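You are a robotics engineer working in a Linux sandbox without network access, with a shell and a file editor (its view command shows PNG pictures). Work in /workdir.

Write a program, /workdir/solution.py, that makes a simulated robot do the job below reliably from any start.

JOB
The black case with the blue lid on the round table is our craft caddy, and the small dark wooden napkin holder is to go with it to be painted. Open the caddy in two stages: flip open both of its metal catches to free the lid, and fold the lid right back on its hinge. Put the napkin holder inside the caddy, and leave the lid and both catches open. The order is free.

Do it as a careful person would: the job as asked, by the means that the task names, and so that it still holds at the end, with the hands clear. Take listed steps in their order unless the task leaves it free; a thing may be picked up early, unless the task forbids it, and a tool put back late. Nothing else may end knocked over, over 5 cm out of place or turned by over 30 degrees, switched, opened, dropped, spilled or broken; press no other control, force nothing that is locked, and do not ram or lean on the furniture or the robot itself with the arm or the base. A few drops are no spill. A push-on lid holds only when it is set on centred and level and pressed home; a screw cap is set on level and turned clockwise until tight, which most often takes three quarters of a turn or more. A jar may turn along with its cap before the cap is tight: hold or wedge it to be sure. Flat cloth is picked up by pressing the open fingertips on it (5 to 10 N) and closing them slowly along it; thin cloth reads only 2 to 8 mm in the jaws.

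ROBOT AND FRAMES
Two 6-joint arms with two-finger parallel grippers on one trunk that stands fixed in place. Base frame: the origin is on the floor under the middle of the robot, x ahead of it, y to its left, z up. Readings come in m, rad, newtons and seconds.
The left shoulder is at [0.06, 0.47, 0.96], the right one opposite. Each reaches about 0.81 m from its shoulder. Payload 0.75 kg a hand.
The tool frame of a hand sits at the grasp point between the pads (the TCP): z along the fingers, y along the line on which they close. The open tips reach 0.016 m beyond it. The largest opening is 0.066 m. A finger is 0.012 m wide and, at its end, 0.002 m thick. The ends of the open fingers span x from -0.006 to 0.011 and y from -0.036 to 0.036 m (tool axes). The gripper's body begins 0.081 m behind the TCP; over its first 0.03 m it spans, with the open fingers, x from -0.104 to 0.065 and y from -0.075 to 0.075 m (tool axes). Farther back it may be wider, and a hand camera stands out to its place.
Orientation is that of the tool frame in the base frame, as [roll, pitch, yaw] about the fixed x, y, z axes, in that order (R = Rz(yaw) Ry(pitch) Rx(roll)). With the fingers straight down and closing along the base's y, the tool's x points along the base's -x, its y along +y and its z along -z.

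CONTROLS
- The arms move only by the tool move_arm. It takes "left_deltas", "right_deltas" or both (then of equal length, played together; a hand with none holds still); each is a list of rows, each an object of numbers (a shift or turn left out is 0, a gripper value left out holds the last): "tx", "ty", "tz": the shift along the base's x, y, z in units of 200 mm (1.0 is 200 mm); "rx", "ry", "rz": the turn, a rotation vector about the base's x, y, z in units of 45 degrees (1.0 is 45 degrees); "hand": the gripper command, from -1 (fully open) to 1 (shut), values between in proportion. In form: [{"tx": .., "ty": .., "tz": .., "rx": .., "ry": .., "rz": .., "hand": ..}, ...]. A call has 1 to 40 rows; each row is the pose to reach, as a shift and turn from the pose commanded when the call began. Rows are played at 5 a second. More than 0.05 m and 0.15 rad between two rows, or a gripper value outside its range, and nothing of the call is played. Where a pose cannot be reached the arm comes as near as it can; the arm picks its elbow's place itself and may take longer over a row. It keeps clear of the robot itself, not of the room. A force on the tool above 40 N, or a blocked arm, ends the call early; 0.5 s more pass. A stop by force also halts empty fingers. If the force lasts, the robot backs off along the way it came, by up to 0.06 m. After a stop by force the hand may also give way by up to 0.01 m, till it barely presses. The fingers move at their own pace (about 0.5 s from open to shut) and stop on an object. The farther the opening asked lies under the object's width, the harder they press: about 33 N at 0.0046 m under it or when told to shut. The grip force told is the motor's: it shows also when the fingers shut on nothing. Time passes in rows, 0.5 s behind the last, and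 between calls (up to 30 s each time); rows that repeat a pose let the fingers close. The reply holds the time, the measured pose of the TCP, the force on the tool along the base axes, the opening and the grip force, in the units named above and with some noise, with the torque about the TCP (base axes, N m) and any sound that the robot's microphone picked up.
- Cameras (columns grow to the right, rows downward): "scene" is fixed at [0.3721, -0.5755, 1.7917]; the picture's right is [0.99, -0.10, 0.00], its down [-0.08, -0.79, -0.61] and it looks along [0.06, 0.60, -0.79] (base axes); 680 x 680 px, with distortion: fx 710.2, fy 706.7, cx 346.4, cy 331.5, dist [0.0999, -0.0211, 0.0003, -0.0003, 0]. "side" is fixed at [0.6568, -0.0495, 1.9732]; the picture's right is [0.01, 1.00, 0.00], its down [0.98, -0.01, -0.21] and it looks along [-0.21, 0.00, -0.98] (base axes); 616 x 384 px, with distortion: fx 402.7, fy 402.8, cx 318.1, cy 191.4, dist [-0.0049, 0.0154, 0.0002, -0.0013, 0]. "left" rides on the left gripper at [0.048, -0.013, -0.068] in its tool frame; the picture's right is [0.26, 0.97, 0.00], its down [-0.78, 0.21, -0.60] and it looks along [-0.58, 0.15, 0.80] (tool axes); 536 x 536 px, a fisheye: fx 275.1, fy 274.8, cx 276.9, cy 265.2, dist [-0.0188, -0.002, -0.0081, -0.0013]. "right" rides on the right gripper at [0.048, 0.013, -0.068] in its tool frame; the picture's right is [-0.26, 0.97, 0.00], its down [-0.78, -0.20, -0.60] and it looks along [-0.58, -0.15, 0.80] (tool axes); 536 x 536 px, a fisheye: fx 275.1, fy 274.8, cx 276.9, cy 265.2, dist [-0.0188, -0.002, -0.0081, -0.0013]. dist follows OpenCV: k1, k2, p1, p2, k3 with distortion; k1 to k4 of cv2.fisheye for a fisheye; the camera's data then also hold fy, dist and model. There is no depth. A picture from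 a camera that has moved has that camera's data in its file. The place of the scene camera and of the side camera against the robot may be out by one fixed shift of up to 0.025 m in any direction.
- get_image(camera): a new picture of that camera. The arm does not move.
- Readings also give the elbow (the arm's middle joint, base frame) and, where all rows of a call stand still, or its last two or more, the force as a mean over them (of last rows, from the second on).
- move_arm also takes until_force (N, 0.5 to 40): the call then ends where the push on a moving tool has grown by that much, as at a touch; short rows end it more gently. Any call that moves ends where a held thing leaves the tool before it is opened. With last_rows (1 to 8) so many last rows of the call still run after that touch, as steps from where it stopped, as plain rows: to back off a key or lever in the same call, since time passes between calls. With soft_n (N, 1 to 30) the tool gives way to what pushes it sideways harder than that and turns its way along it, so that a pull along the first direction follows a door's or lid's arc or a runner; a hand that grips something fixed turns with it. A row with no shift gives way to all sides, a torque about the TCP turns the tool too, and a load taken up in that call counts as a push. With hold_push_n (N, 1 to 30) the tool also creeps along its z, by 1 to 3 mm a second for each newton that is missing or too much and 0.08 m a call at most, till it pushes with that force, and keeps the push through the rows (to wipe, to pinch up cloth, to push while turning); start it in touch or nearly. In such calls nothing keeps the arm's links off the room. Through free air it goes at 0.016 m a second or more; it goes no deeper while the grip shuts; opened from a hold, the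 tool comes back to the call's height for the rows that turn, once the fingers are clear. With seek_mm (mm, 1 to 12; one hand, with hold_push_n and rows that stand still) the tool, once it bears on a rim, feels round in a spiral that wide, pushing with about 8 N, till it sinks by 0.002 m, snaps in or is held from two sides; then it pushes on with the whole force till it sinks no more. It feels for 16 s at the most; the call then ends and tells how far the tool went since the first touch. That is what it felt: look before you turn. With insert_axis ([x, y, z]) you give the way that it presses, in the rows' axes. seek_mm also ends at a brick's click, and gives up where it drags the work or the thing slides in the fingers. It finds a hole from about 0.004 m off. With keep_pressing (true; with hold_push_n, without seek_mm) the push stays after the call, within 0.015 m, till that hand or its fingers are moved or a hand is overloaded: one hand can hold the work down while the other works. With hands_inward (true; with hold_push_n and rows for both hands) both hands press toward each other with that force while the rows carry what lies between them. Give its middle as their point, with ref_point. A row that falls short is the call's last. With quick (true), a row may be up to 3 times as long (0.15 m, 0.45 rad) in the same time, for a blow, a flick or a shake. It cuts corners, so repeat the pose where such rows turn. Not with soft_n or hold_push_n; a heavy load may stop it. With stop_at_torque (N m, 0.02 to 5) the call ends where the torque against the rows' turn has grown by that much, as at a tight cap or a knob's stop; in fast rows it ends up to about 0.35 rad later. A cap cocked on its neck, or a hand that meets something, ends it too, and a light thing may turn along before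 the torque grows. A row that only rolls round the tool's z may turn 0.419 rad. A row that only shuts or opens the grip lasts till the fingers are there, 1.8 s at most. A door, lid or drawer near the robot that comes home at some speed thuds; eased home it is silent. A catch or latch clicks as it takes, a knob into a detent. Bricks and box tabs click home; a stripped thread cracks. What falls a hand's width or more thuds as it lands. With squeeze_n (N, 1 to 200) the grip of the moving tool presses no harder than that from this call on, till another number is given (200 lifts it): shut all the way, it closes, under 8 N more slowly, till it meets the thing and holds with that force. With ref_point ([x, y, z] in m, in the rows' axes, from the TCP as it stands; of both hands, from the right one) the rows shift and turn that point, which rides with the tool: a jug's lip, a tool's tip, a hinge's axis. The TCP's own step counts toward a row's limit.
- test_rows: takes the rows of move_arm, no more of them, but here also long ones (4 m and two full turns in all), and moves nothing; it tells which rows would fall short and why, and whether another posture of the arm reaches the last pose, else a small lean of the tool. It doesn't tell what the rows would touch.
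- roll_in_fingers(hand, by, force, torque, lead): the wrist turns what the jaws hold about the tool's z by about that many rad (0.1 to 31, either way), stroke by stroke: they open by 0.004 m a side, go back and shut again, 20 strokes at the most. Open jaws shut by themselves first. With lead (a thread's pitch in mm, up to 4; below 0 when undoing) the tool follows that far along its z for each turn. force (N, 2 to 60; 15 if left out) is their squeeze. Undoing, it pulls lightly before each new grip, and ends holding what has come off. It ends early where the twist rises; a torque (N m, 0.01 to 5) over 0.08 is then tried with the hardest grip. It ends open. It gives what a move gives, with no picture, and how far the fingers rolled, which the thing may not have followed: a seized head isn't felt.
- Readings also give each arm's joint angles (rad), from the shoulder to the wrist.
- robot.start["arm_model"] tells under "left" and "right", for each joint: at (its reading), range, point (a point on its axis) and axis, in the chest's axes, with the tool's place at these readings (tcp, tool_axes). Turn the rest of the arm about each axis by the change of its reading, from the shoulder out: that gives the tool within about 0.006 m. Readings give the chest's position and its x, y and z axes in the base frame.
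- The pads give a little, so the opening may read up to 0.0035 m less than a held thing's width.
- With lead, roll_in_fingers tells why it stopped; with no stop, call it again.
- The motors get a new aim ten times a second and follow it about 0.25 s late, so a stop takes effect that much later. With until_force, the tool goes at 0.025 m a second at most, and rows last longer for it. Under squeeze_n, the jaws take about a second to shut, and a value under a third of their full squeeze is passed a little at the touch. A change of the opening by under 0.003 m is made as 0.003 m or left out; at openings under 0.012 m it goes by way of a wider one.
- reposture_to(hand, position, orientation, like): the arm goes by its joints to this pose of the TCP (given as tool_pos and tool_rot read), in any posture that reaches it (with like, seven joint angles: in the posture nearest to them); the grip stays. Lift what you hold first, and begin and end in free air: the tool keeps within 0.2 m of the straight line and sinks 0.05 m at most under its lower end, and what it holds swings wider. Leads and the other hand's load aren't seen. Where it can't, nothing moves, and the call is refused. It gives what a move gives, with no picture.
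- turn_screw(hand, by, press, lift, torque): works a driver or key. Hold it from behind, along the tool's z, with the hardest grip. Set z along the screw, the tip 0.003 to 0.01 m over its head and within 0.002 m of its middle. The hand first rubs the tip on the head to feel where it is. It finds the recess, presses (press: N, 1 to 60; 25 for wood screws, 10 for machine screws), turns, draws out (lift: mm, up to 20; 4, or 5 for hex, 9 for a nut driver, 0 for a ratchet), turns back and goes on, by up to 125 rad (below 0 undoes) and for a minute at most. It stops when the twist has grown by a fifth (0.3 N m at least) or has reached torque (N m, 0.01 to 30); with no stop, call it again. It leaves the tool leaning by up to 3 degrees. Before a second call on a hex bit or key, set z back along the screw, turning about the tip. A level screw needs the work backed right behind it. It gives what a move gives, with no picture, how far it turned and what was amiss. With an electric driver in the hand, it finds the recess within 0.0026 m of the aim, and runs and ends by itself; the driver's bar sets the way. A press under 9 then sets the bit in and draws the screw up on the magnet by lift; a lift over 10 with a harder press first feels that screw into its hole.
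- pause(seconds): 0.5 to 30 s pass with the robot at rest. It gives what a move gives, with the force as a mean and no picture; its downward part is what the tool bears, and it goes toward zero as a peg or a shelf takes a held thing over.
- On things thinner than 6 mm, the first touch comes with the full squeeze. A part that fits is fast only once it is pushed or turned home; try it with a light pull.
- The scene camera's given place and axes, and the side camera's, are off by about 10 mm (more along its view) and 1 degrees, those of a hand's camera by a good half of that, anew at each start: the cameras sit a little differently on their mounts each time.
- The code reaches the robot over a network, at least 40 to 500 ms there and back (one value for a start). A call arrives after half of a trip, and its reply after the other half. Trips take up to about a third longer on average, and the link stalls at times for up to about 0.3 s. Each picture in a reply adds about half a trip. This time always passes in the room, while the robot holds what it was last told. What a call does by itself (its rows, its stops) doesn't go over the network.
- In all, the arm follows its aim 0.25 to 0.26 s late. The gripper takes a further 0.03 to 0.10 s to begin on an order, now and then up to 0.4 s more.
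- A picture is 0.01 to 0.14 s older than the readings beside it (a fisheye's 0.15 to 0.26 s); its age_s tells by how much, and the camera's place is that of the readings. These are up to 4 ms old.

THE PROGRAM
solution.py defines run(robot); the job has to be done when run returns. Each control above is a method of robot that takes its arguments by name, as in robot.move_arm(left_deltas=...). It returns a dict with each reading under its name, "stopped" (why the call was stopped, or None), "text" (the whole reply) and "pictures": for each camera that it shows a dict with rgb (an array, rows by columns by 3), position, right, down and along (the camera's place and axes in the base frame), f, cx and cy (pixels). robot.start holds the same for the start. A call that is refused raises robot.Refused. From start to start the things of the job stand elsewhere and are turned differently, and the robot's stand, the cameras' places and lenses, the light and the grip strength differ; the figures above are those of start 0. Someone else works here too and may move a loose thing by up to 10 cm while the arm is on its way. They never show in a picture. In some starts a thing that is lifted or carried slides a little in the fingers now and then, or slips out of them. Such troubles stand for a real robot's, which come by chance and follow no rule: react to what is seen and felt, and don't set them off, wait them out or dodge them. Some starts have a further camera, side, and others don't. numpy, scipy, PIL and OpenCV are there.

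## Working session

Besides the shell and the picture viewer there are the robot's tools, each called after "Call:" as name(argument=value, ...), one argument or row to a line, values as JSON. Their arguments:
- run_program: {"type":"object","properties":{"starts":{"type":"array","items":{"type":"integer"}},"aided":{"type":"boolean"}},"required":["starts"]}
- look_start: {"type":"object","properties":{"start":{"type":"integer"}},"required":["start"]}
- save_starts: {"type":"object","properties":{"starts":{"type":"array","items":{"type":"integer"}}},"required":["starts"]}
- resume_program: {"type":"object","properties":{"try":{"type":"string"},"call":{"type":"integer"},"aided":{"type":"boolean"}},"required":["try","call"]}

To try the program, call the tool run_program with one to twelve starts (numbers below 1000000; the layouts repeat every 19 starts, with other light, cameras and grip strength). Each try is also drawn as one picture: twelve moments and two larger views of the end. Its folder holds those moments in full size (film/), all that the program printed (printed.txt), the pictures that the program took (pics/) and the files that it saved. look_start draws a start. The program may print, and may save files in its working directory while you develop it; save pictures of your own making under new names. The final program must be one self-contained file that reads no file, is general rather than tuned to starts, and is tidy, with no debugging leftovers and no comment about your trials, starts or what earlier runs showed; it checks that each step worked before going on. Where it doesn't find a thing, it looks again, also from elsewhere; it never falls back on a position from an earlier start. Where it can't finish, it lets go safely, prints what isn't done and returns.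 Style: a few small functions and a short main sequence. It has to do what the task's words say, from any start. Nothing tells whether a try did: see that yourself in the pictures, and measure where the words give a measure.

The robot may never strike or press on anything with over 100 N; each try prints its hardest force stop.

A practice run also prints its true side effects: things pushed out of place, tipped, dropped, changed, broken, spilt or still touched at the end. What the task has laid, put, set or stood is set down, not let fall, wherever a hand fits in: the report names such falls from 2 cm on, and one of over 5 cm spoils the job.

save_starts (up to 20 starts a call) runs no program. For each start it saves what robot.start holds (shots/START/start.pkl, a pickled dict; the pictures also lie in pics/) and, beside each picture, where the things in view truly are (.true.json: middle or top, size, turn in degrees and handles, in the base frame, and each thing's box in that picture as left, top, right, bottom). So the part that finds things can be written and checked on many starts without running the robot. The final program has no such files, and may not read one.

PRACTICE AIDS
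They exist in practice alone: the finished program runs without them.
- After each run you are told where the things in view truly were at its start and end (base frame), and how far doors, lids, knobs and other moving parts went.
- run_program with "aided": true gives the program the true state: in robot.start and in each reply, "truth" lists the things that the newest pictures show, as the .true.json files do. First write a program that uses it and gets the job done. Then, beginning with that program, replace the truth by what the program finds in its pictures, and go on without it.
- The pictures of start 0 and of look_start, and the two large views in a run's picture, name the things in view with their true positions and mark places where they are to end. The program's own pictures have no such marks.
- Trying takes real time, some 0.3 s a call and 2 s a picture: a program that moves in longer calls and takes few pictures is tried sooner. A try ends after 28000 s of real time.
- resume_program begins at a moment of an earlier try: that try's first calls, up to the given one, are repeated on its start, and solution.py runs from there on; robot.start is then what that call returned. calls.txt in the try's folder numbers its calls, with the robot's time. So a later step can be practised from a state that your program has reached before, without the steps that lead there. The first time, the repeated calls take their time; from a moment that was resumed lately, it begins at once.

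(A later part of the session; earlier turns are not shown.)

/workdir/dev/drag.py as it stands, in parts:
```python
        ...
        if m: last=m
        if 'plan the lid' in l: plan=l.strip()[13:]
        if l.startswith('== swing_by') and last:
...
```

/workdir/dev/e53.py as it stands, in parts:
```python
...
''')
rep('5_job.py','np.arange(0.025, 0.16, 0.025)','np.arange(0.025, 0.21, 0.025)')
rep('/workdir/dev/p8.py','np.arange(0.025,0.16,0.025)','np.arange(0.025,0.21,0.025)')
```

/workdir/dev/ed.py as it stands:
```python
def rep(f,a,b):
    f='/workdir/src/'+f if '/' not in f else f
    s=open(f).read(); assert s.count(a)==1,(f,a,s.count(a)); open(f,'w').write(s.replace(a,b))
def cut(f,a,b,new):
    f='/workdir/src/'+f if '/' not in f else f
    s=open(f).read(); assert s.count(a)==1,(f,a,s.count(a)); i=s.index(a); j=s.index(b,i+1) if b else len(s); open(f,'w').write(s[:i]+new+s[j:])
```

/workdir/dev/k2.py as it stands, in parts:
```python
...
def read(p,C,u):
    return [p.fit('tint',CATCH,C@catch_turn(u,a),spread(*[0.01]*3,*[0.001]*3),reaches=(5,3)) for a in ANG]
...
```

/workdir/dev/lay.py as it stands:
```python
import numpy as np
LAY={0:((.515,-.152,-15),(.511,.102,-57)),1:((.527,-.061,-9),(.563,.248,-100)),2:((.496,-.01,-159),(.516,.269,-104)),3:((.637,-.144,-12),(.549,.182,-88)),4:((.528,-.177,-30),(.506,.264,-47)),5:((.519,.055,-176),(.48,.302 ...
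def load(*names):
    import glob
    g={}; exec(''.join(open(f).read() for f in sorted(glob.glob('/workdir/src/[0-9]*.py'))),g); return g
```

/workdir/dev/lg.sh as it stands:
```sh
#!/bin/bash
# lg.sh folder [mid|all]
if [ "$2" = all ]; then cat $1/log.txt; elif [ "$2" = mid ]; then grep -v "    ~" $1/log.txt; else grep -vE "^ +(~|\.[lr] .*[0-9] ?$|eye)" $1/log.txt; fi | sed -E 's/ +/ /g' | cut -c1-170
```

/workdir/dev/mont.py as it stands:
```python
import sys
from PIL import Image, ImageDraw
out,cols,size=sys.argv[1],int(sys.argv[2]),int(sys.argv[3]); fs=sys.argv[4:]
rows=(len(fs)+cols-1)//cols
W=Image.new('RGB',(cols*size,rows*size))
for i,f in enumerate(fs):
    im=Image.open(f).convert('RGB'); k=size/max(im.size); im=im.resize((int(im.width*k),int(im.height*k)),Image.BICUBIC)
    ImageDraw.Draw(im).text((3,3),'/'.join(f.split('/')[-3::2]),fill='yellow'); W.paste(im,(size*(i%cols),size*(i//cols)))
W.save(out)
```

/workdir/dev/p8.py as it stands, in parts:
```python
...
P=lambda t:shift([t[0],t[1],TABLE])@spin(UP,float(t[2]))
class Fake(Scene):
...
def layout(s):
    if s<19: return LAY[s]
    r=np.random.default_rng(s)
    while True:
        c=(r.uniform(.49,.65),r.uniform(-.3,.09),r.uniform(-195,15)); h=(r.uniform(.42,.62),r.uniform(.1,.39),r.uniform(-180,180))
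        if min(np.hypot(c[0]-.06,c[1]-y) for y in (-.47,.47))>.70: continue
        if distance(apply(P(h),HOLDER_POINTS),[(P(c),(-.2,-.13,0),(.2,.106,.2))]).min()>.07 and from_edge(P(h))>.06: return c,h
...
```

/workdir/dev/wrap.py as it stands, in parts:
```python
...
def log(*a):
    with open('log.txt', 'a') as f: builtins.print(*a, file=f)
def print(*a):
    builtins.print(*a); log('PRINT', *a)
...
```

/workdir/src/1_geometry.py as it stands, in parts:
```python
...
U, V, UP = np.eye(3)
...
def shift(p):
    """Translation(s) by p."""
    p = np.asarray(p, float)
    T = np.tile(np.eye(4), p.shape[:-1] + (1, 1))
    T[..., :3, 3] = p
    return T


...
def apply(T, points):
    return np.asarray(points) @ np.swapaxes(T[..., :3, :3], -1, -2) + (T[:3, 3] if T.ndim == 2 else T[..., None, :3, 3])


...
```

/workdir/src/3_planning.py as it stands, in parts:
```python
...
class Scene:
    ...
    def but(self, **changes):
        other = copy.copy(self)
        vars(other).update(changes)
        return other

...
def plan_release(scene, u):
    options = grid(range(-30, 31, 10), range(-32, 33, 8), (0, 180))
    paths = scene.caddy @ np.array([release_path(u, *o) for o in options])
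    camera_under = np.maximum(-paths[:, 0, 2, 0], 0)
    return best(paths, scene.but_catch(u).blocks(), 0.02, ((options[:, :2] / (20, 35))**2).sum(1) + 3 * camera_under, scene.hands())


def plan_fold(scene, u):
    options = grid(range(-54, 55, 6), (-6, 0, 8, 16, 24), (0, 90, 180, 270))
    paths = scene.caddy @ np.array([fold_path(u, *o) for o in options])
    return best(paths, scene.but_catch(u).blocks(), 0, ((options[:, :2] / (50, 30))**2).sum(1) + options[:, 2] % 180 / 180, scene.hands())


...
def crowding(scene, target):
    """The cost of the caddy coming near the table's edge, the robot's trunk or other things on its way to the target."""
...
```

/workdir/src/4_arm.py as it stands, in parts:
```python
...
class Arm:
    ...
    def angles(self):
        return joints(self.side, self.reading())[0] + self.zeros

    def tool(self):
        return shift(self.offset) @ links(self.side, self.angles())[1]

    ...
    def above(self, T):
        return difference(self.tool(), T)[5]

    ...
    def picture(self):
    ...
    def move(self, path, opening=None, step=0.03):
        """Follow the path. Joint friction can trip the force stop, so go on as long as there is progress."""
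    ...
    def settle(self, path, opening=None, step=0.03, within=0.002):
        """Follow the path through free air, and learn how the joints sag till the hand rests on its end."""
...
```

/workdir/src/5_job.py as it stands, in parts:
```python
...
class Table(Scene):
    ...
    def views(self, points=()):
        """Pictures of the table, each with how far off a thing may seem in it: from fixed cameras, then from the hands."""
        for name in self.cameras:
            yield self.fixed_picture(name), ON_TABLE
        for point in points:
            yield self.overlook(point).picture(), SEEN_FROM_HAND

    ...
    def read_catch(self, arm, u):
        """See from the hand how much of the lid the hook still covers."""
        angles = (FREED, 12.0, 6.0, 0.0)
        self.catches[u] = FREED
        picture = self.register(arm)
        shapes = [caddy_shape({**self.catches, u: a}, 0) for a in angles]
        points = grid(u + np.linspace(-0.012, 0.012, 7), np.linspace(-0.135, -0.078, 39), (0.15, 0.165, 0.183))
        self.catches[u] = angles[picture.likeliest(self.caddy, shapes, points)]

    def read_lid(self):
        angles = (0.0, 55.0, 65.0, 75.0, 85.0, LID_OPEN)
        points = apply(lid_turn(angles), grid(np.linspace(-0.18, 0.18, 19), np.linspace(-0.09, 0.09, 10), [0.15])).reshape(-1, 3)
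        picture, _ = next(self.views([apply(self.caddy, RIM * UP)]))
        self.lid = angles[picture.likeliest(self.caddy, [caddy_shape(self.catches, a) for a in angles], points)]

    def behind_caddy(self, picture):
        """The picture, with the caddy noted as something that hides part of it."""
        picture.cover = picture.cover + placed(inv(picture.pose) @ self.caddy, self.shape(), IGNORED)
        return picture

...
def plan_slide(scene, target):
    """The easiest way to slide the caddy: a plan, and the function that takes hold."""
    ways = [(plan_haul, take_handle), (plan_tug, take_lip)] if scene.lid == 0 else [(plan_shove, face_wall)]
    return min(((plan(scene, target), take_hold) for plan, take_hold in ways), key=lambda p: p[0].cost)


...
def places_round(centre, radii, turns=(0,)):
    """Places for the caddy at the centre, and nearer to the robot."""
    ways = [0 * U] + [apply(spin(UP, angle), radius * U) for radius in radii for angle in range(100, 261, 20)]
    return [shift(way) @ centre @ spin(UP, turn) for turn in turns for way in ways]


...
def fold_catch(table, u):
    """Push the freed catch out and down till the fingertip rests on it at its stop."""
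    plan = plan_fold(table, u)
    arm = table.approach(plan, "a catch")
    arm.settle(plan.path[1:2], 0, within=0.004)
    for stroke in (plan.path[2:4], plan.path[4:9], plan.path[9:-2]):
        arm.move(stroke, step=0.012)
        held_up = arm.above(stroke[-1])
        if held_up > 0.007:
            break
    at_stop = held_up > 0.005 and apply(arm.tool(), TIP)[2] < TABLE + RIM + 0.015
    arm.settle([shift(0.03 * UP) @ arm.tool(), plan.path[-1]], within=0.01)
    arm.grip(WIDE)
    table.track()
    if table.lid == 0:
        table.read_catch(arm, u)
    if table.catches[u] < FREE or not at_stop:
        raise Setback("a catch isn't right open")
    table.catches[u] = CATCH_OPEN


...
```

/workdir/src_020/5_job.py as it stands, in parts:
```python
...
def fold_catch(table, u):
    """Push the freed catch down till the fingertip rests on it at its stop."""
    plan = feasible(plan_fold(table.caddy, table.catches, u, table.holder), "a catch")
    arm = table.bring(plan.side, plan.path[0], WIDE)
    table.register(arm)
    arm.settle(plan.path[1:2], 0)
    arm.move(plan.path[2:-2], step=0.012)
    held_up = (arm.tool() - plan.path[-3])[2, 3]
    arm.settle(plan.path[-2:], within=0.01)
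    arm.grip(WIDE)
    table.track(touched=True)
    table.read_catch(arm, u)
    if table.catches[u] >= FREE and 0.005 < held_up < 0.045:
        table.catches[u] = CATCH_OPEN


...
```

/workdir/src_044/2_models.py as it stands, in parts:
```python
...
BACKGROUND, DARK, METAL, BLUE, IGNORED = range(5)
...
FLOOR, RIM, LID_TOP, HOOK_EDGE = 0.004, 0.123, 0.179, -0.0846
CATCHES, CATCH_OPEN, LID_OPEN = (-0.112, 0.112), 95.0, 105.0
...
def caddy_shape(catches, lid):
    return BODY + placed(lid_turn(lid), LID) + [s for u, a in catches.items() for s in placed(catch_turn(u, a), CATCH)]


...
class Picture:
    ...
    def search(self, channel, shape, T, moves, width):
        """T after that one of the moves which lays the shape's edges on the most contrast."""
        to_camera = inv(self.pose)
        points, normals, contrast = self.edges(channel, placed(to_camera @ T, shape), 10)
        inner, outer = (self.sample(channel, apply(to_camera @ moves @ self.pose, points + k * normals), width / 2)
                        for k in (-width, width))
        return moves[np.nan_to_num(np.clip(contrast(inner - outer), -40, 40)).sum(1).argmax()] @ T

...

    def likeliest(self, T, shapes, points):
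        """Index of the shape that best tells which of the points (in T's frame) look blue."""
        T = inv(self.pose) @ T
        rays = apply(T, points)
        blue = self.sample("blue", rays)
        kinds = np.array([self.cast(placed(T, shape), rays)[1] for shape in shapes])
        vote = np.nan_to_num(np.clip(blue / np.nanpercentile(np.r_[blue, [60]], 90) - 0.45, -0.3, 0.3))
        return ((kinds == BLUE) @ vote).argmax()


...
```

Call:
run_program(
  starts=[93,17,2,5,113,6,3,8],
  aided=true,
)

```text
start 93: the program ran to its end; ended at 401 s after 162 calls; force stops 2, the hardest at 40 N; side effects: none; picture: runs/046_start93/film.png
truly, at the start (base frame, m): left catch of the tool box middle [0.684, 0.144, 0.987], turned to -0.0 degrees (shut 0.0, open 95.0); right catch of the tool box middle [0.462, 0.111, 0.987], turned to -0.0 degrees (shut 0.0, open 95.0); tool box lid middle [0.589, 0.018, 0.997], turned to -0.0 degrees (shut 0.0, open 105.0); napkin holder middle [0.491, 0.253, 0.867], turned 178.0 degrees; tool box middle [0.589, 0.017, 0.891], turned -172.0 degrees; blue reel of thread middle [0.5, -0.429, 0.85], turned 90.0 degrees; table window left curtain middle [0.603, 0.716, 1.288], slid to 0.0 (shut 0.0, open 0.2)
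truly, at the end (base frame, m): left catch of the tool box middle [0.704, 0.196, 0.93], turned to 95.0 degrees (shut 0.0, open 95.0); right catch of the tool box middle [0.48, 0.197, 0.93], turned to 95.0 degrees (shut 0.0, open 95.0); tool box lid middle [0.59, -0.143, 1.047], turned to 105.0 degrees (shut 0.0, open 105.0); napkin holder middle [0.532, 0.032, 0.871], turned -179.0 degrees; tool box middle [0.591, 0.032, 0.891], turned 180.0 degrees; table window left curtain middle [0.603, 0.716, 1.288], slid to 0.0 (shut 0.0, open 0.2)
truly, parts that move: left catch of the tool box turns from 0 (shut) to 95 (open) degrees: -0 at the start, -0 to 95 on the way, 95 at the end; right catch of the tool box turns from 0 (shut) to 95 (open) degrees: -0 at the start, -0 to 95 on the way, 95 at the end; tool box lid turns from 0 (shut) to 105 (open) degrees: -0 at the start, -0 to 105 on the way, 105 at the end; table window left curtain slides from 0 (shut) to 200 (open) mm: 0 at the start, 0 to 0 on the way, 0 at the end
Setback: the right arm is blocked.

start 17: the program ran to its end; ended at 337 s after 143 calls; force stops 0; side effects: none; picture: runs/046_start17/film.png
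truly, at the start (base frame, m): left catch of the tool box middle [0.684, 0.144, 0.987], turned to -0.0 degrees (shut 0.0, open 95.0); right catch of the tool box middle [0.462, 0.111, 0.987], turned to -0.0 degrees (shut 0.0, open 95.0); tool box lid middle [0.589, 0.018, 0.997], turned to -0.0 degrees (shut 0.0, open 105.0); napkin holder middle [0.491, 0.253, 0.867], turned 178.0 degrees; tool box middle [0.589, 0.017, 0.891], turned -172.0 degrees; blue reel of thread middle [0.5, -0.429, 0.85], turned 90.0 degrees; table window left curtain middle [0.603, 0.716, 1.288], slid to 0.0 (shut 0.0, open 0.2)
truly, at the end (base frame, m): left catch of the tool box middle [0.703, 0.191, 0.93], turned to 95.0 degrees (shut 0.0, open 95.0); right catch of the tool box middle [0.479, 0.191, 0.93], turned to 95.0 degrees (shut 0.0, open 95.0); tool box lid middle [0.59, -0.148, 1.047], turned to 105.0 degrees (shut 0.0, open 105.0); napkin holder middle [0.509, 0.026, 0.871], turned -178.0 degrees; tool box middle [0.591, 0.027, 0.891], turned 180.0 degrees; table window left curtain middle [0.603, 0.716, 1.288], slid to 0.0 (shut 0.0, open 0.2)
truly, parts that move: left catch of the tool box turns from 0 (shut) to 95 (open) degrees: -0 at the start, -0 to 95 on the way, 95 at the end; right catch of the tool box turns from 0 (shut) to 95 (open) degrees: -0 at the start, -0 to 95 on the way, 95 at the end; tool box lid turns from 0 (shut) to 105 (open) degrees: -0 at the start, -0 to 105 on the way, 105 at the end; table window left curtain slides from 0 (shut) to 200 (open) mm: 0 at the start, 0 to 0 on the way, 0 at the end

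start 2: the program ran to its end; ended at 324 s after 160 calls; force stops 0; side effects: none; picture: runs/046_start2/film.png
truly, at the start (base frame, m): left catch of the tool box middle [0.562, 0.134, 0.987], turned to -0.0 degrees (shut 0.0, open 95.0); right catch of the tool box middle [0.352, 0.055, 0.987], turned to -0.0 degrees (shut 0.0, open 95.0); tool box lid middle [0.496, -0.009, 0.997], turned to -0.0 degrees (shut 0.0, open 105.0); napkin holder middle [0.516, 0.269, 0.867], turned -104.0 degrees; tool box middle [0.496, -0.01, 0.891], turned -159.0 degrees; blue reel of thread middle [0.5, -0.378, 0.85], turned 90.0 degrees
truly, at the end (base frame, m): left catch of the tool box middle [0.515, 0.201, 0.93], turned to 95.0 degrees (shut 0.0, open 95.0); right catch of the tool box middle [0.306, 0.122, 0.93], turned to 95.0 degrees (shut 0.0, open 95.0); tool box lid middle [0.531, -0.155, 1.047], turned to 105.0 degrees (shut 0.0, open 105.0); napkin holder middle [0.481, -0.009, 0.871], turned -9.0 degrees; tool box middle [0.469, 0.008, 0.891], turned -159.0 degrees
truly, parts that move: left catch of the tool box turns from 0 (shut) to 95 (open) degrees: -0 at the start, -0 to 95 on the way, 95 at the end; right catch of the tool box turns from 0 (shut) to 95 (open) degrees: -0 at the start, -0 to 95 on the way, 95 at the end; tool box lid turns from 0 (shut) to 105 (open) degrees: -0 at the start, -0 to 105 on the way, 105 at the end
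Setback: a catch isn't right open.
Setback: a catch isn't right open.

start 5: the program ran to its end; ended at 325 s after 144 calls; force stops 0; side effects: none; picture: runs/046_start5/film.png
truly, at the start (base frame, m): left catch of the tool box middle [0.622, 0.175, 0.987], turned to -0.0 degrees (shut 0.0, open 95.0); right catch of the tool box middle [0.399, 0.158, 0.987], turned to -0.0 degrees (shut 0.0, open 95.0); tool box lid middle [0.519, 0.056, 0.997], turned to -0.0 degrees (shut 0.0, open 105.0); napkin holder middle [0.48, 0.302, 0.867], turned 37.0 degrees; tool box middle [0.519, 0.055, 0.891], turned -176.0 degrees; blue reel of thread middle [0.464, -0.4, 0.85], turned 90.0 degrees
truly, at the end (base frame, m): left catch of the tool box middle [0.628, 0.197, 0.93], turned to 95.0 degrees (shut 0.0, open 95.0); right catch of the tool box middle [0.405, 0.215, 0.93], turned to 95.0 degrees (shut 0.0, open 95.0); tool box lid middle [0.489, -0.132, 1.047], turned to 105.0 degrees (shut 0.0, open 105.0); napkin holder middle [0.429, 0.045, 0.871], turned -5.0 degrees; tool box middle [0.503, 0.043, 0.891], turned 175.0 degrees
truly, parts that move: left catch of the tool box turns from 0 (shut) to 95 (open) degrees: -0 at the start, -0 to 95 on the way, 95 at the end; right catch of the tool box turns from 0 (shut) to 95 (open) degrees: -0 at the start, -0 to 95 on the way, 95 at the end; tool box lid turns from 0 (shut) to 105 (open) degrees: -0 at the start, -0 to 105 on the way, 105 at the end
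Setback: the lid isn't right back.

start 113: the program ran to its end; ended at 384 s after 152 calls; force stops 0; side effects: none; picture: runs/046_start113/film.png
truly, at the start (base frame, m): left catch of the tool box middle [0.621, 0.055, 0.987], turned to -0.0 degrees (shut 0.0, open 95.0); right catch of the tool box middle [0.454, -0.095, 0.987], turned to -0.0 degrees (shut 0.0, open 95.0); tool box lid middle [0.611, -0.102, 0.997], turned to -0.0 degrees (shut 0.0, open 105.0); napkin holder middle [0.475, 0.3, 0.867], turned 103.0 degrees; tool box middle [0.612, -0.103, 0.891], turned -138.0 degrees; blue reel of thread middle [0.5, -0.429, 0.85], turned 90.0 degrees
truly, at the end (base frame, m): left catch of the tool box middle [0.616, 0.09, 0.93], turned to 95.0 degrees (shut 0.0, open 95.0); right catch of the tool box middle [0.434, -0.04, 0.93], turned to 95.0 degrees (shut 0.0, open 95.0); tool box lid middle [0.721, -0.251, 1.047], turned to 105.0 degrees (shut 0.0, open 105.0); napkin holder middle [0.675, -0.059, 0.871], turned 24.0 degrees; tool box middle [0.62, -0.109, 0.891], turned -145.0 degrees
truly, parts that move: left catch of the tool box turns from 0 (shut) to 95 (open) degrees: -0 at the start, -0 to 95 on the way, 95 at the end; right catch of the tool box turns from 0 (shut) to 95 (open) degrees: -0 at the start, -0 to 95 on the way, 95 at the end; tool box lid turns from 0 (shut) to 105 (open) degrees: -0 at the start, -0 to 105 on the way, 105 at the end
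Setback: a catch stays shut.

start 6: the program ran to its end; ended at 343 s after 138 calls; force stops 0; side effects: none; picture: runs/046_start6/film.png
truly, at the start (base frame, m): left catch of the tool box middle [0.491, -0.206, 0.987], turned to -0.0 degrees (shut 0.0, open 95.0); right catch of the tool box middle [0.66, -0.353, 0.987], turned to -0.0 degrees (shut 0.0, open 95.0); tool box lid middle [0.648, -0.196, 0.997], turned to -0.0 degrees (shut 0.0, open 105.0); napkin holder middle [0.544, 0.286, 0.867], turned 60.0 degrees; tool box middle [0.649, -0.195, 0.891], turned -41.0 degrees; blue reel of thread middle [0.55, -0.484, 0.85], turned 90.0 degrees
truly, at the end (base frame, m): left catch of the tool box middle [0.45, -0.232, 0.93], turned to 95.0 degrees (shut 0.0, open 95.0); right catch of the tool box middle [0.616, -0.383, 0.93], turned to 95.0 degrees (shut 0.0, open 95.0); tool box lid middle [0.761, -0.057, 1.047], turned to 105.0 degrees (shut 0.0, open 105.0); napkin holder middle [0.647, -0.186, 0.871], turned -27.0 degrees; tool box middle [0.644, -0.186, 0.891], turned -42.0 degrees
truly, parts that move: left catch of the tool box turns from 0 (shut) to 95 (open) degrees: -0 at the start, -0 to 95 on the way, 95 at the end; right catch of the tool box turns from 0 (shut) to 95 (open) degrees: -0 at the start, -0 to 95 on the way, 95 at the end; tool box lid turns from 0 (shut) to 105 (open) degrees: -0 at the start, -0 to 105 on the way, 105 at the end

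start 3: the program ran to its end; ended at 344 s after 139 calls; force stops 0; side effects: none; picture: runs/046_start3/film.png
truly, at the start (base frame, m): left catch of the tool box middle [0.504, -0.229, 0.987], turned to -0.0 degrees (shut 0.0, open 95.0); right catch of the tool box middle [0.723, -0.277, 0.987], turned to -0.0 degrees (shut 0.0, open 95.0); tool box lid middle [0.637, -0.145, 0.997], turned to -0.0 degrees (shut 0.0, open 105.0); napkin holder middle [0.549, 0.182, 0.867], turned -88.0 degrees; tool box middle [0.637, -0.144, 0.891], turned -12.0 degrees
truly, at the end (base frame, m): left catch of the tool box middle [0.474, -0.296, 0.93], turned to 95.0 degrees (shut 0.0, open 95.0); right catch of the tool box middle [0.693, -0.343, 0.93], turned to 95.0 degrees (shut 0.0, open 95.0); tool box lid middle [0.654, 0.012, 1.047], turned to 105.0 degrees (shut 0.0, open 105.0); napkin holder middle [0.618, -0.155, 0.871], turned -177.0 degrees; tool box middle [0.618, -0.159, 0.891], turned -12.0 degrees
truly, parts that move: left catch of the tool box turns from 0 (shut) to 95 (open) degrees: -0 at the start, -0 to 95 on the way, 95 at the end; right catch of the tool box turns from 0 (shut) to 95 (open) degrees: -0 at the start, -0 to 95 on the way, 95 at the end; tool box lid turns from 0 (shut) to 105 (open) degrees: -0 at the start, -0 to 105 on the way, 105 at the end

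start 8: the program ran to its end; ended at 340 s after 141 calls; force stops 0; side effects: none; picture: runs/046_start8/film.png
truly, at the start (base frame, m): left catch of the tool box middle [0.588, 0.008, 0.987], turned to -0.0 degrees (shut 0.0, open 95.0); right catch of the tool box middle [0.492, -0.195, 0.987], turned to -0.0 degrees (shut 0.0, open 95.0); tool box lid middle [0.64, -0.141, 0.997], turned to -0.0 degrees (shut 0.0, open 105.0); napkin holder middle [0.617, 0.196, 0.867], turned -10.0 degrees; tool box middle [0.641, -0.141, 0.891], turned -115.0 degrees; blue reel of thread middle [0.55, -0.471, 0.85], turned 90.0 degrees
truly, at the end (base frame, m): left catch of the tool box middle [0.517, 0.018, 0.93], turned to 95.0 degrees (shut 0.0, open 95.0); right catch of the tool box middle [0.422, -0.185, 0.93], turned to 95.0 degrees (shut 0.0, open 95.0); tool box lid middle [0.777, -0.227, 1.047], turned to 105.0 degrees (shut 0.0, open 105.0); napkin holder middle [0.618, -0.145, 0.871], turned -130.0 degrees; tool box middle [0.619, -0.153, 0.891], turned -115.0 degrees
truly, parts that move: left catch of the tool box turns from 0 (shut) to 95 (open) degrees: -0 at the start, -0 to 95 on the way, 95 at the end; right catch of the tool box turns from 0 (shut) to 95 (open) degrees: -0 at the start, -0 to 95 on the way, 95 at the end; tool box lid turns from 0 (shut) to 105 (open) degrees: -0 at the start, -0 to 105 on the way, 105 at the end
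```

```bash
cd /workdir; for s in 93 17 2 5 113 6 3 8; do echo "--$s"; dev/lg.sh runs/046_start$s | grep -E "plan the (caddy|lid)|SLANTS|PRINT| held" | sed 's/ z \[.*\]//; s/\[[0-9-]* [0-9 -]*\] \[0.*//' | cut -c1-70 | tr '\n' ';' | sed 's/ plan the//g; s/cost //g'; echo; done; dev/lg.sh runs/046_start2 mid | sed 's/nap\[.*//' | grep -B14 "PRINT" | cut -c1-110; dev/lg.sh runs/046_start5 mid | sed 's/nap\[.*//' | grep -B10 "PRINT" | cut -c1-110;  dev/lg.sh runs/046_start93 mid | sed 's/nap\[.*//' | grep -B12 "PRINT" | cut -c1-110
```

```text
--93
 caddy right 4.2 d0.589;PRINT Setback: the right arm is blocked.; caddy left 4.0 d0.578; lid right 3.0 d0.562;SLANTS [28]; held #121 m0.82 tilt 24 tip [-21 21 42] was [-20 22 38] turn 4 ; held #125 m0.76 tilt 0 tip [-21 21 42] was [-21 21 42] turn 1 ; held #130 m0.82 tilt 0 tip [-21 21 42] was [-21 21 42] turn 1 ; caddy left 1.4 d0.468;
--17
 caddy right 3.8 d0.584; lid right 2.5 d0.555;SLANTS [28]; held #104 m0.75 tilt 27 tip [-9 21 46] was [-10 21 38] turn 3 ; held #107 m0.83 tilt 4 tip [-10 21 51] was [-9 21 46] turn 4 ; held #112 m0.63 tilt 0 tip [-10 21 51] was [-10 21 51] turn 4 ; caddy left 1.4 d0.470;
--2
 caddy right 1.0 d0.542;PRINT Setback: a catch isn't right open.;PRINT Setback: a catch isn't right open.; lid right 1.0 d0.540;SLANTS [28]; held #128 m0.86 tilt 19 tip [26 22 42] was [20 22 38] turn 2 ; held #132 m0.70 tilt 1 tip [26 22 42] was [26 22 42] turn 1 ; held #139 m0.84 tilt 1 tip [25 22 42] was [26 22 42] turn 1 ;
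--5
 caddy left 1.3 d0.549; caddy left 1.0 d0.540; lid left 2.8 d0.556;PRINT Setback: the lid isn't right back.;SLANTS [28]; held #116 m0.86 tilt 27 tip [-11 21 39] was [-10 22 38] turn 3 ; held #120 m0.83 tilt 1 tip [-11 21 39] was [-11 21 39] turn 0 ; held #125 m0.62 tilt 0 tip [-11 21 39] was [-11 21 39] turn 1 ;
--113
 caddy right 1.0 d0.543;PRINT Setback: a catch stays shut.; lid right 1.2 d0.547;SLANTS [28]; held #111 m0.77 tilt 17 tip [ 24 -22 41] was [ 20 -21 38] turn 4 ; held #113 m0.92 tilt 0 tip [ 23 -22 41] was [ 24 -22 41] turn 0 ; held #122 m0.85 tilt 2 tip [-19 -22 36] was [-20 -21 38] turn 1 ; held #127 m0.78 tilt 1 tip [-19 -22 35] was [-19 -22 36] turn 1 ; held #132 m0.83 tilt 0 tip [-19 -22 35] was [-19 -22 35] turn 1 ; caddy right 0.6 d0.337;
--6
 caddy right 2.1 d0.383; lid right 1.0 d0.546;SLANTS [28]; held #95 m0.94 tilt 17 tip [40 21 36] was [20 21 38] turn 3 ; held #97 m0.88 tilt 1 tip [40 21 36] was [40 21 36] turn 0 ; held #106 m0.88 tilt 2 tip [-20 22 37] was [-20 22 38] turn 1 ; held #111 m0.84 tilt 1 tip [-20 21 37] was [-20 22 37] turn 1 ; held #118 m0.82 tilt 0 tip [-20 22 37] was [-20 21 37] turn 0 ; caddy right 0.3 d0.410;
--3
 caddy right 2.3 d0.562; caddy right 1.5 d0.555; lid right 1.8 d0.565;SLANTS [28]; held #108 m0.91 tilt 18 tip [32 21 35] was [20 21 38] turn 1 ; held #110 m0.90 tilt 1 tip [32 21 35] was [32 21 35] turn 0 ; held #120 m0.80 tilt 2 tip [-17 22 38] was [-20 22 38] turn 0 ; held #125 m0.86 tilt 1 tip [-17 22 38] was [-17 22 38] turn 1 ; held #130 m0.86 tilt 1 tip [-17 22 37] was [-17 22 38] turn 1 ;
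--8
 caddy right 1.9 d0.551; caddy right 1.2 d0.543; lid right 1.6 d0.564;SLANTS [28]; held #109 m0.90 tilt 28 tip [ 28 -21 46] was [ 20 -22 38] turn 19 ; held #111 m0.90 tilt 0 tip [ 28 -21 46] was [ 28 -21 46] turn 1 ; held #120 m0.95 tilt 4 tip [-19 -21 40] was [-20 -21 38] turn 1 ; held #126 m0.94 tilt 6 tip [-19 -21 42] was [-19 -21 40] turn 6 ; held #132 m0.88 tilt 0 tip [-19 -21 41] was [-19 -21 42] turn 5 ;
== fold_catch #61 0.112
 plan a catch left cost 0.3 z [ 0. 0.28 -0.96] d0.518
 .l #62 n13 tip[ 113 -141 265] F[ 12 -15 9] w66.0 d0.519 
 eye left [-3.1 -2.3 4. ] m0.54
 register l #64 m0.66 new[1 1 2][-0.5 -0.2 0.1] z[-1.2 0.2 -0. 1.4 -2.2 -1.6]
 .l #65 n4 tip[111 -88 197] F[-8 13 -4] w0.0 d0.518 
 .l #66 n5 tip[ 110 -112 175] F[ 10 -15 4] w0.0 d0.488 
 .l #67 n13 tip[ 111 -125 183] F[ 2 -1 6] w0.0 d0.479 
 .l #68 n5 tip[ 109 -144 267] F[ 0 -2 -9] w0.0 d0.518 
 .l #69 n3 tip[ 109 -145 267] F[-3 3 -4] w66.0 d0.518 
 track m0.81 (0.470,0.008,-160) away 36 TRUE 95 53 -0 too[0.466, 0.01, 0.891]-160.0/0 
 eye left [-3.3 -1.9 4. ] m0.68
 register l #71 m0.68 new[0 0 0][-0.4 -0.2 0.1] z[-1.2 0.2 -0. 1.4 -2.2 -1.6]
 catches [95.0, 22.0]
PRINT Setback: a catch isn't right open.
--
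 plan a catch left cost 2.1 z [ 0. 0.28 -0.96] d0.518
 .l #73 n13 tip[ 111 -143 267] F[-4 7 -3] w66.0 d0.518 
 eye left [-3.4 -2.3 3.8] m0.65
 register l #75 m0.68 new[0 0 0][-0.4 -0.2 0.1] z[-1.2 0.2 0. 1.4 -2.3 -1.6]
 .l #76 n4 tip[108 -92 197] F[-8 11 -3] w0.0 d0.518 
 .l #77 n2 tip[111 -90 197] F[ 9 -12 4] w0.0 d0.517 
 .l #78 n5 tip[ 113 -112 177] F[ 10 -16 4] w0.0 d0.489 
 .l #79 n13 tip[ 115 -123 183] F[ 0 -1 6] w0.0 d0.480 
 .l #80 n5 tip[ 112 -143 265] F[ 2 -3 -7] w0.0 d0.518 
 .l #81 n3 tip[ 112 -143 266] F[-3 4 -4] w65.5 d0.519 
 track m0.80 (0.470,0.008,-160) away 36 TRUE 95 53 -0 too[0.466, 0.01, 0.891]-160.0/0 
 eye left [-3. -2.2 3.8] m0.69
 register l #83 m0.69 new[0 0 0][-0.4 -0.2 0.1] z[-1.2 0.2 0. 1.4 -2.3 -1.6]
 catches [95.0, 22.0]
PRINT Setback: a catch isn't right open.
 .l #93 n45 tip[ -1 -155 157] F[ 3 -1 5] w65.6 d0.509 
 register l #95 m0.76 new[2 0 4][-0.3 -1.1 0.6] z[ 0.3 0.4 -0.5 -2. -0.1 2.4]
== swing_by_fingertips #95
 .l #96 n4 tip[ -1 -123 107] F[-2 2 3] w0.0 d0.508 
 .l #97 n2 tip[ -1 -125 107] F[16 -6 -8] w0.0 d0.508 
 .l #98 n36 tip[ 0 96 301] F[-15 16 -6] w0.0 d0.551 
 .l #99 n9 tip[ 20 -76 394] F[ 19 -11 9] w0.0 d0.541 
 .l #100 n17 tip[ 251 -415 454] F[ 7 -2 12] w65.9 d0.514 
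 lid 85.0 TRUE 95 95 105 too[0.502, 0.044, 0.891]176.0/0 
 track m0.87 (0.501,0.038,176) away 20 TRUE 95 95 105 too[0.502, 0.044, 0.891]176.0/0 
PRINT Setback: the lid isn't right back.
== slide_caddy #11
 plan the caddy right cost 4.2 z [-0.64 -0.21 -0.74] d0.589
 .l #12 n25 tip[ 232 -498 450] F[ 2 0 -9] w66.0 d0.516 
 .r #13 n24 tip[ 88 14 244] F[-14 -19 -7] w66.0 d0.569 
 register r #15 m0.77 new[ 1 -8 -3][-0.9 -0.4 -1.6] z[-0.1 -0. 0.2 -1.6 0.8 1.2]
 .r #16 n3 tip[ 59 5 213] F[-19 -20 -8] w50.0 d0.582 
 .r #17 n6 tip[ 33 -4 189] F[-13 -11 2] w49.9 d0.593 
 pressed 4 above 6.1 tip[ 33 -4 189] F[-13 -11 2];
 .r #18 n3 tip[ 32 -3 185] F[-22 -24 0] w22.0 d0.593 
 .r #19 n20 tip[ 45 -4 185] F[-22 -25 -6] w22.1 d0.585 stopped in row 5 (right hand): F at 40 N (the read
 .r #20 n19 tip[ 48 -8 186] F[-20 -24 -7] w22.1 d0.586 stopped in row 5 (right hand): F at 40 N (the read
 .r #21 n3 tip[ 48 -9 189] F[-17 -19 -8] w50.0 d0.586 
PRINT Setback: the right arm is blocked.
```

```bash
cd /workdir; cat > dev/s60.py <<'E'
import glob,re,collections
L=collections.Counter(); F=[]
for f in sorted(glob.glob('/workdir/runs/0[2-4]*_start*/log.txt')):
    t=open(f).read()
    for m in re.finditer(r'  lid ([\d.]+) TRUE (\S+) (\S+) (\S+)',t): L[(m[1],m[4])]+=1
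    if f<'/workdir/runs/029': continue
    for blk in t.split('== ')[1:]:
        if blk.startswith('fold_catch'):
            tips=[tuple(map(int,m.groups())) for m in re.finditer(r'\.[lr] #\d+ n\d+ tip\[ *(-?\d+) +(-?\d+) +(-?\d+)\] F\[.*?\] w0\.',blk)]
            s1=[p for p in tips if -117<p[1]<-103 and p[2]<192][:1]; s2=[p for p in tips if -132<p[1]<=-117 and 160<p[2]<195][:1]
            tr=re.search(r'track.*?TRUE (\S+ \S+)',blk)
            F.append((s1[0][2] if s1 else None,s2[0][2] if s2 else None,"isn't right" in blk,tr and tr[1],f[14:26]))
print(L)
print(sorted(collections.Counter(x[0] for x in F if not x[2] and x[0]).items())); print(sorted(collections.Counter(x[1] for x in F if not x[2] and x[1]).items()))
for x in F:
    if x[2]: print(x)
E
dev/py dev/s60.py 2>/dev/null || (cd dev; ./py s60.py); ls runs/046_start5/pics | tr '\n' ' ' | sed 's/[0-9]*_[a-z]*.json //g'; grep -n "^10[0-5]" runs/046_start5/calls.txt
```

```text
Counter({('105.0', '105'): 93, ('0.0', '-0'): 23, ('75.0', '70'): 4, ('70.0', '67'): 2, ('75.0', '69'): 1, ('65.0', '69'): 1, ('85.0', '105'): 1})
[(172, 3), (173, 9), (174, 10), (175, 12), (176, 13), (177, 14), (178, 15), (179, 23), (180, 8), (181, 3), (182, 1), (183, 2), (184, 3)]
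[(170, 2), (171, 1), (172, 1), (173, 6), (174, 7), (175, 15), (176, 12), (177, 15), (178, 20), (179, 12), (180, 11), (181, 7), (182, 3), (183, 4), (184, 1)]
(187, None, True, '95 65', '029_start66/')
(186, None, True, '95 66', '029_start66/')
(187, None, True, '95 66', '029_start66/')
(186, None, True, '95 66', '029_start66/')
(186, None, True, '95 66', '029_start66/')
(179, 186, True, '52 -0', '029_start69/')
(180, 185, True, '54 -0', '033_start78/')
(181, 186, True, '54 -0', '034_start81/')
(190, None, True, '95 95', '034_start93/')
(180, 191, True, '95 95', '034_start93/')
(179, 191, True, '95 95', '034_start93/')
(175, 183, True, '95 53', '046_start2/l')
(177, 183, True, '95 53', '046_start2/l')
000_left.png 000_right.png 000_scene.png 000_side.png 001_scene.png 002_side.png 011_left.png 012_scene.png 013_scene.png 016_scene.png 017_left.png 024_scene.png 029_scene.png 034_scene.png 035_left.png 042_scene.png 043_left.png 046_scene.png 047_left.png 056_scene.png 057_left.png 058_scene.png 061_scene.png 062_left.png 075_scene.png 076_left.png 079_scene.png 080_left.png 088_scene.png 089_left.png 090_scene.png 091_scene.png 094_scene.png 095_left.png 103_scene.png 107_scene.png 112_scene.png 113_left.png 120_scene.png 121_scene.png 122_side.png 123_scene.png 124_scene.png 125_scene.png 126_scene.png 128_left.png 136_left.png 140_scene.png 141_left.png 142_left.png 146_left.png 153_left.png 154_scene.png 156_scene.png 157_left.png 164_scene.png 165_scene.png 100:100 225.4 s move_arm
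101:101 225.5 s get_image
102:102 225.8 s get_image
103:103 226.2 s get_image
104:104 226.6 s get_image
105:105 226.8 s get_image
```

```bash
cd /workdir/dev; ./py mont.py /tmp/m.png 2 500 ../runs/046_start5/pics/121_scene.png ../runs/046_start5/pics/122_side.png
```

```text
(no output)
```

View /tmp/m.png

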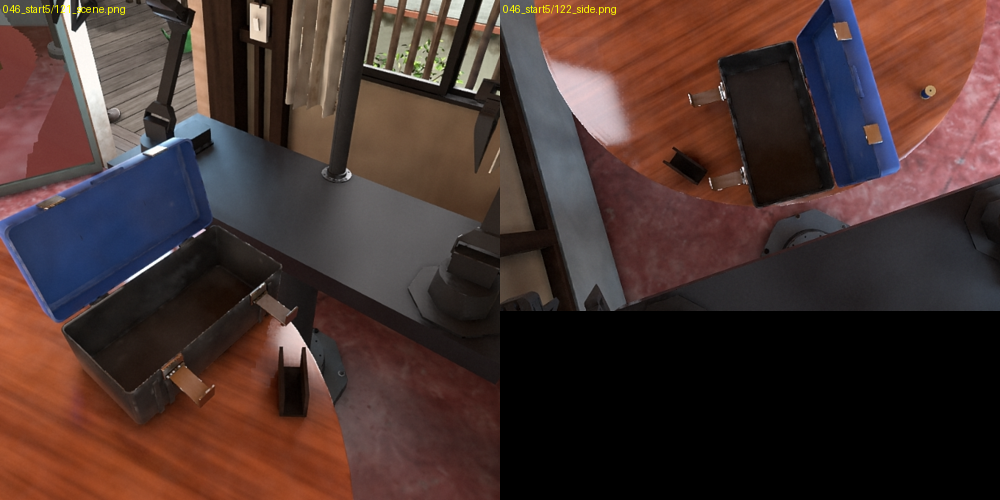

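```bash
cd /workdir/dev; cat > e55.py <<'E'
from ed import *
rep('2_models.py','''    def likeliest(self, T, shapes, points):
        """Index of the shape that best tells which of the points (in T's frame) look blue."""''','''    def votes(self, T, shapes, points):
        """How well each of the shapes tells which of the points (in T's frame) look blue."""''')
rep('2_models.py','return ((kinds == BLUE) @ vote).argmax()','return (kinds == BLUE) @ vote')
rep('5_job.py','angles[picture.likeliest(self.caddy, shapes, points)]','angles[picture.votes(self.caddy, shapes, points).argmax()]')
cut('5_job.py','        picture, _ = next(self.views([apply(self.caddy, RIM * UP)]))','    def behind_caddy','''        views = self.views(() if self.cameras else [apply(self.caddy, RIM * UP)])
        shapes = [caddy_shape(self.catches, a) for a in angles]
        self.lid = angles[sum(picture.votes(self.caddy, shapes, points) for picture, _ in views).argmax()]

''')
cut('5_job.py','    for stroke in (plan.path[2:4]','    arm.settle([shift(0.03 * UP) @ arm.tool(), plan.path[-1]]','''    arm.move(plan.path[2:-2], step=0.012)
    at_stop = 0.005 < arm.above(plan.path[-3]) < 0.05
''')
E
./py e55.py; cd ..; dev/mk.sh; cd dev; (timeout 3000 ./py p8.py 153 154 100 104 117 163 113 136 147 145 138 121 108 > p8b.txt 2>&1 &) ; sleep 420; cat p8b.txt
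```

```text
 6.4 153 (0.64 -0.09 -172) H2.6r200 6.4l/1.3l 1.4l/0.3l H1.5r188 away26 late5.6 early5.8 hand1.8r d0.553 pick15.2/0 back0.0
 inf 154 (0.63 -0.13 -195) infl/infl H2.5r125 1.4l/0.5l H2.3r132 away26 late3.4 earlyinf hand1.1r d0.533 pick9.4/0 back0.0
 5.8 100 (0.59 -0.07 -69) 5.8r/0.6r 4.5l/1.0l L3.8r26 away26 late6.1 early6.6 fing2.6r d0.576 pick14.0/0 back0.0
 5.1 104 (0.62 -0.08 -77) 5.1r/0.7r L3.8r100 1.2l/0.5l away100 late3.0 earlyinf fing2.0r d0.566 pick3.9/0 back4.6
 4.3 163 (0.62 -0.29 -76) 2.9r/0.3r 2.6r/0.3r away0 late7.9 early8.3 fing4.3r d0.564 pick14.4/0 back0.0
 4.7 113 (0.50 -0.24 -165) 2.9r/4.7r 0.0r/0.4r away0 late2.8 earlyinf hand0.2r d0.518 pick10.7/0 back0.0
 4.9 136 (0.51 -0.27 -171) 2.8r/4.9r 0.0r/0.5r away0 late2.9 earlyinf hand0.2r d0.504 pick11.1/0 back0.0
 4.6 117 (0.63 -0.24 -68) 4.1r/0.5r 4.1r/0.5r L4.6r26 away26 late4.6 early5.9 fing1.9r d0.549 pick11.1/0 back0.0
 4.9 147 (0.49 -0.30 -182) 1.7r/4.9r 0.0r/0.5r away0 late3.2 earlyinf hand0.1r d0.522 pick12.4/0 back0.0
 4.9 138 (0.58 0.01 -77) 4.9r/0.8r 1.5l/0.5l L2.6r26 away26 late4.2 early7.5 fing3.5l d0.581 pick3.2/0 back0.0
 3.9 145 (0.54 -0.05 -195) H3.7l175 2.9l/0.8l 0.0l/0.2l H2.2l149 away26 late4.8 early7.4 fing3.9l d0.587 pick3.5/0 back0.0
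 5.2 121 (0.59 -0.18 -22) 5.2r/1.2r 0.6r/0.2r away0 late3.5 earlyinf fing1.2r d0.552 pick9.3/0 back0.0
 4.5 108 (0.56 -0.25 15) 4.5r/2.6r 0.4r/0.3r away0 late4.9 early6.2 fing2.2r d0.555 pick10.7/0 back0.0
```

```bash
cd /workdir/dev; cat > t52.py <<'E'
from p8 import *
c,h=layout(154); t=Fake(); t.caddy=t.home=P(c); t.holder=P(h)
u=sorted(CATCHES,key=lambda u:-apply(t.caddy,u*U)[0])[0]
for T in places_round(t.caddy,(0.15,0.2,0.24,0.28)):
    s=t.but(caddy=T); a,b=plan_release(s,u),plan_fold(s,u)
    if a.cost<99 or b.cost<99: print((T-t.caddy)[:2,3].round(2),f'{crowding(t,T):.1f} {plan_slide(t,T)[0].cost:.1f} {a.cost:.1f}{a.side[0]} {b.cost:.1f}{b.side[0]}')
E
./py t52.py
```

```text
[-0.11  0.1 ] 0.0 2.5 infl 8.7l
[-0.1   0.17] 0.0 inf infl 4.1l
[-0.15  0.13] 0.1 2.8 infl 3.0l
[-0.19  0.07] 0.9 2.5 infl 3.7l
[-0.2  0. ] inf 2.5 8.3r 24.3l
[-0.19 -0.07] 0.9 2.5 2.8r infl
[-0.15 -0.13] 0.1 2.5 2.5r infl
[-0.1  -0.17] 0.0 2.5 4.4r infl
[-0.04  0.24] 0.5 inf infl 5.8l
[-0.12  0.21] 0.0 inf 21.8l 2.3l
[-0.18  0.15] 0.7 3.0 7.2l 1.6l
[-0.23  0.08] inf 2.5 infl 2.1l
[-0.24  0.  ] inf 2.5 3.5r 5.0l
[-0.23 -0.08] inf 2.5 1.3r infl
[-0.18 -0.15] 0.8 2.6 1.0r 6.1r
[-0.12 -0.21] 0.0 2.5 2.1r 21.7r
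[-0.05  0.28] 16.1 inf infl 4.5l
[-0.14  0.24] 0.0 inf 4.6l 1.3l
[-0.21  0.18] inf 3.6 2.8l 0.9l
[-0.26  0.1 ] inf 2.5 4.6l 1.1l
[-0.28  0.  ] inf 2.5 2.1r 3.4l
[-0.26 -0.1 ] inf 2.6 0.7r 4.8r
[-0.21 -0.18] inf 2.7 0.6r 2.9r
[-0.14 -0.24] 0.1 2.6 1.1r 4.2r
```

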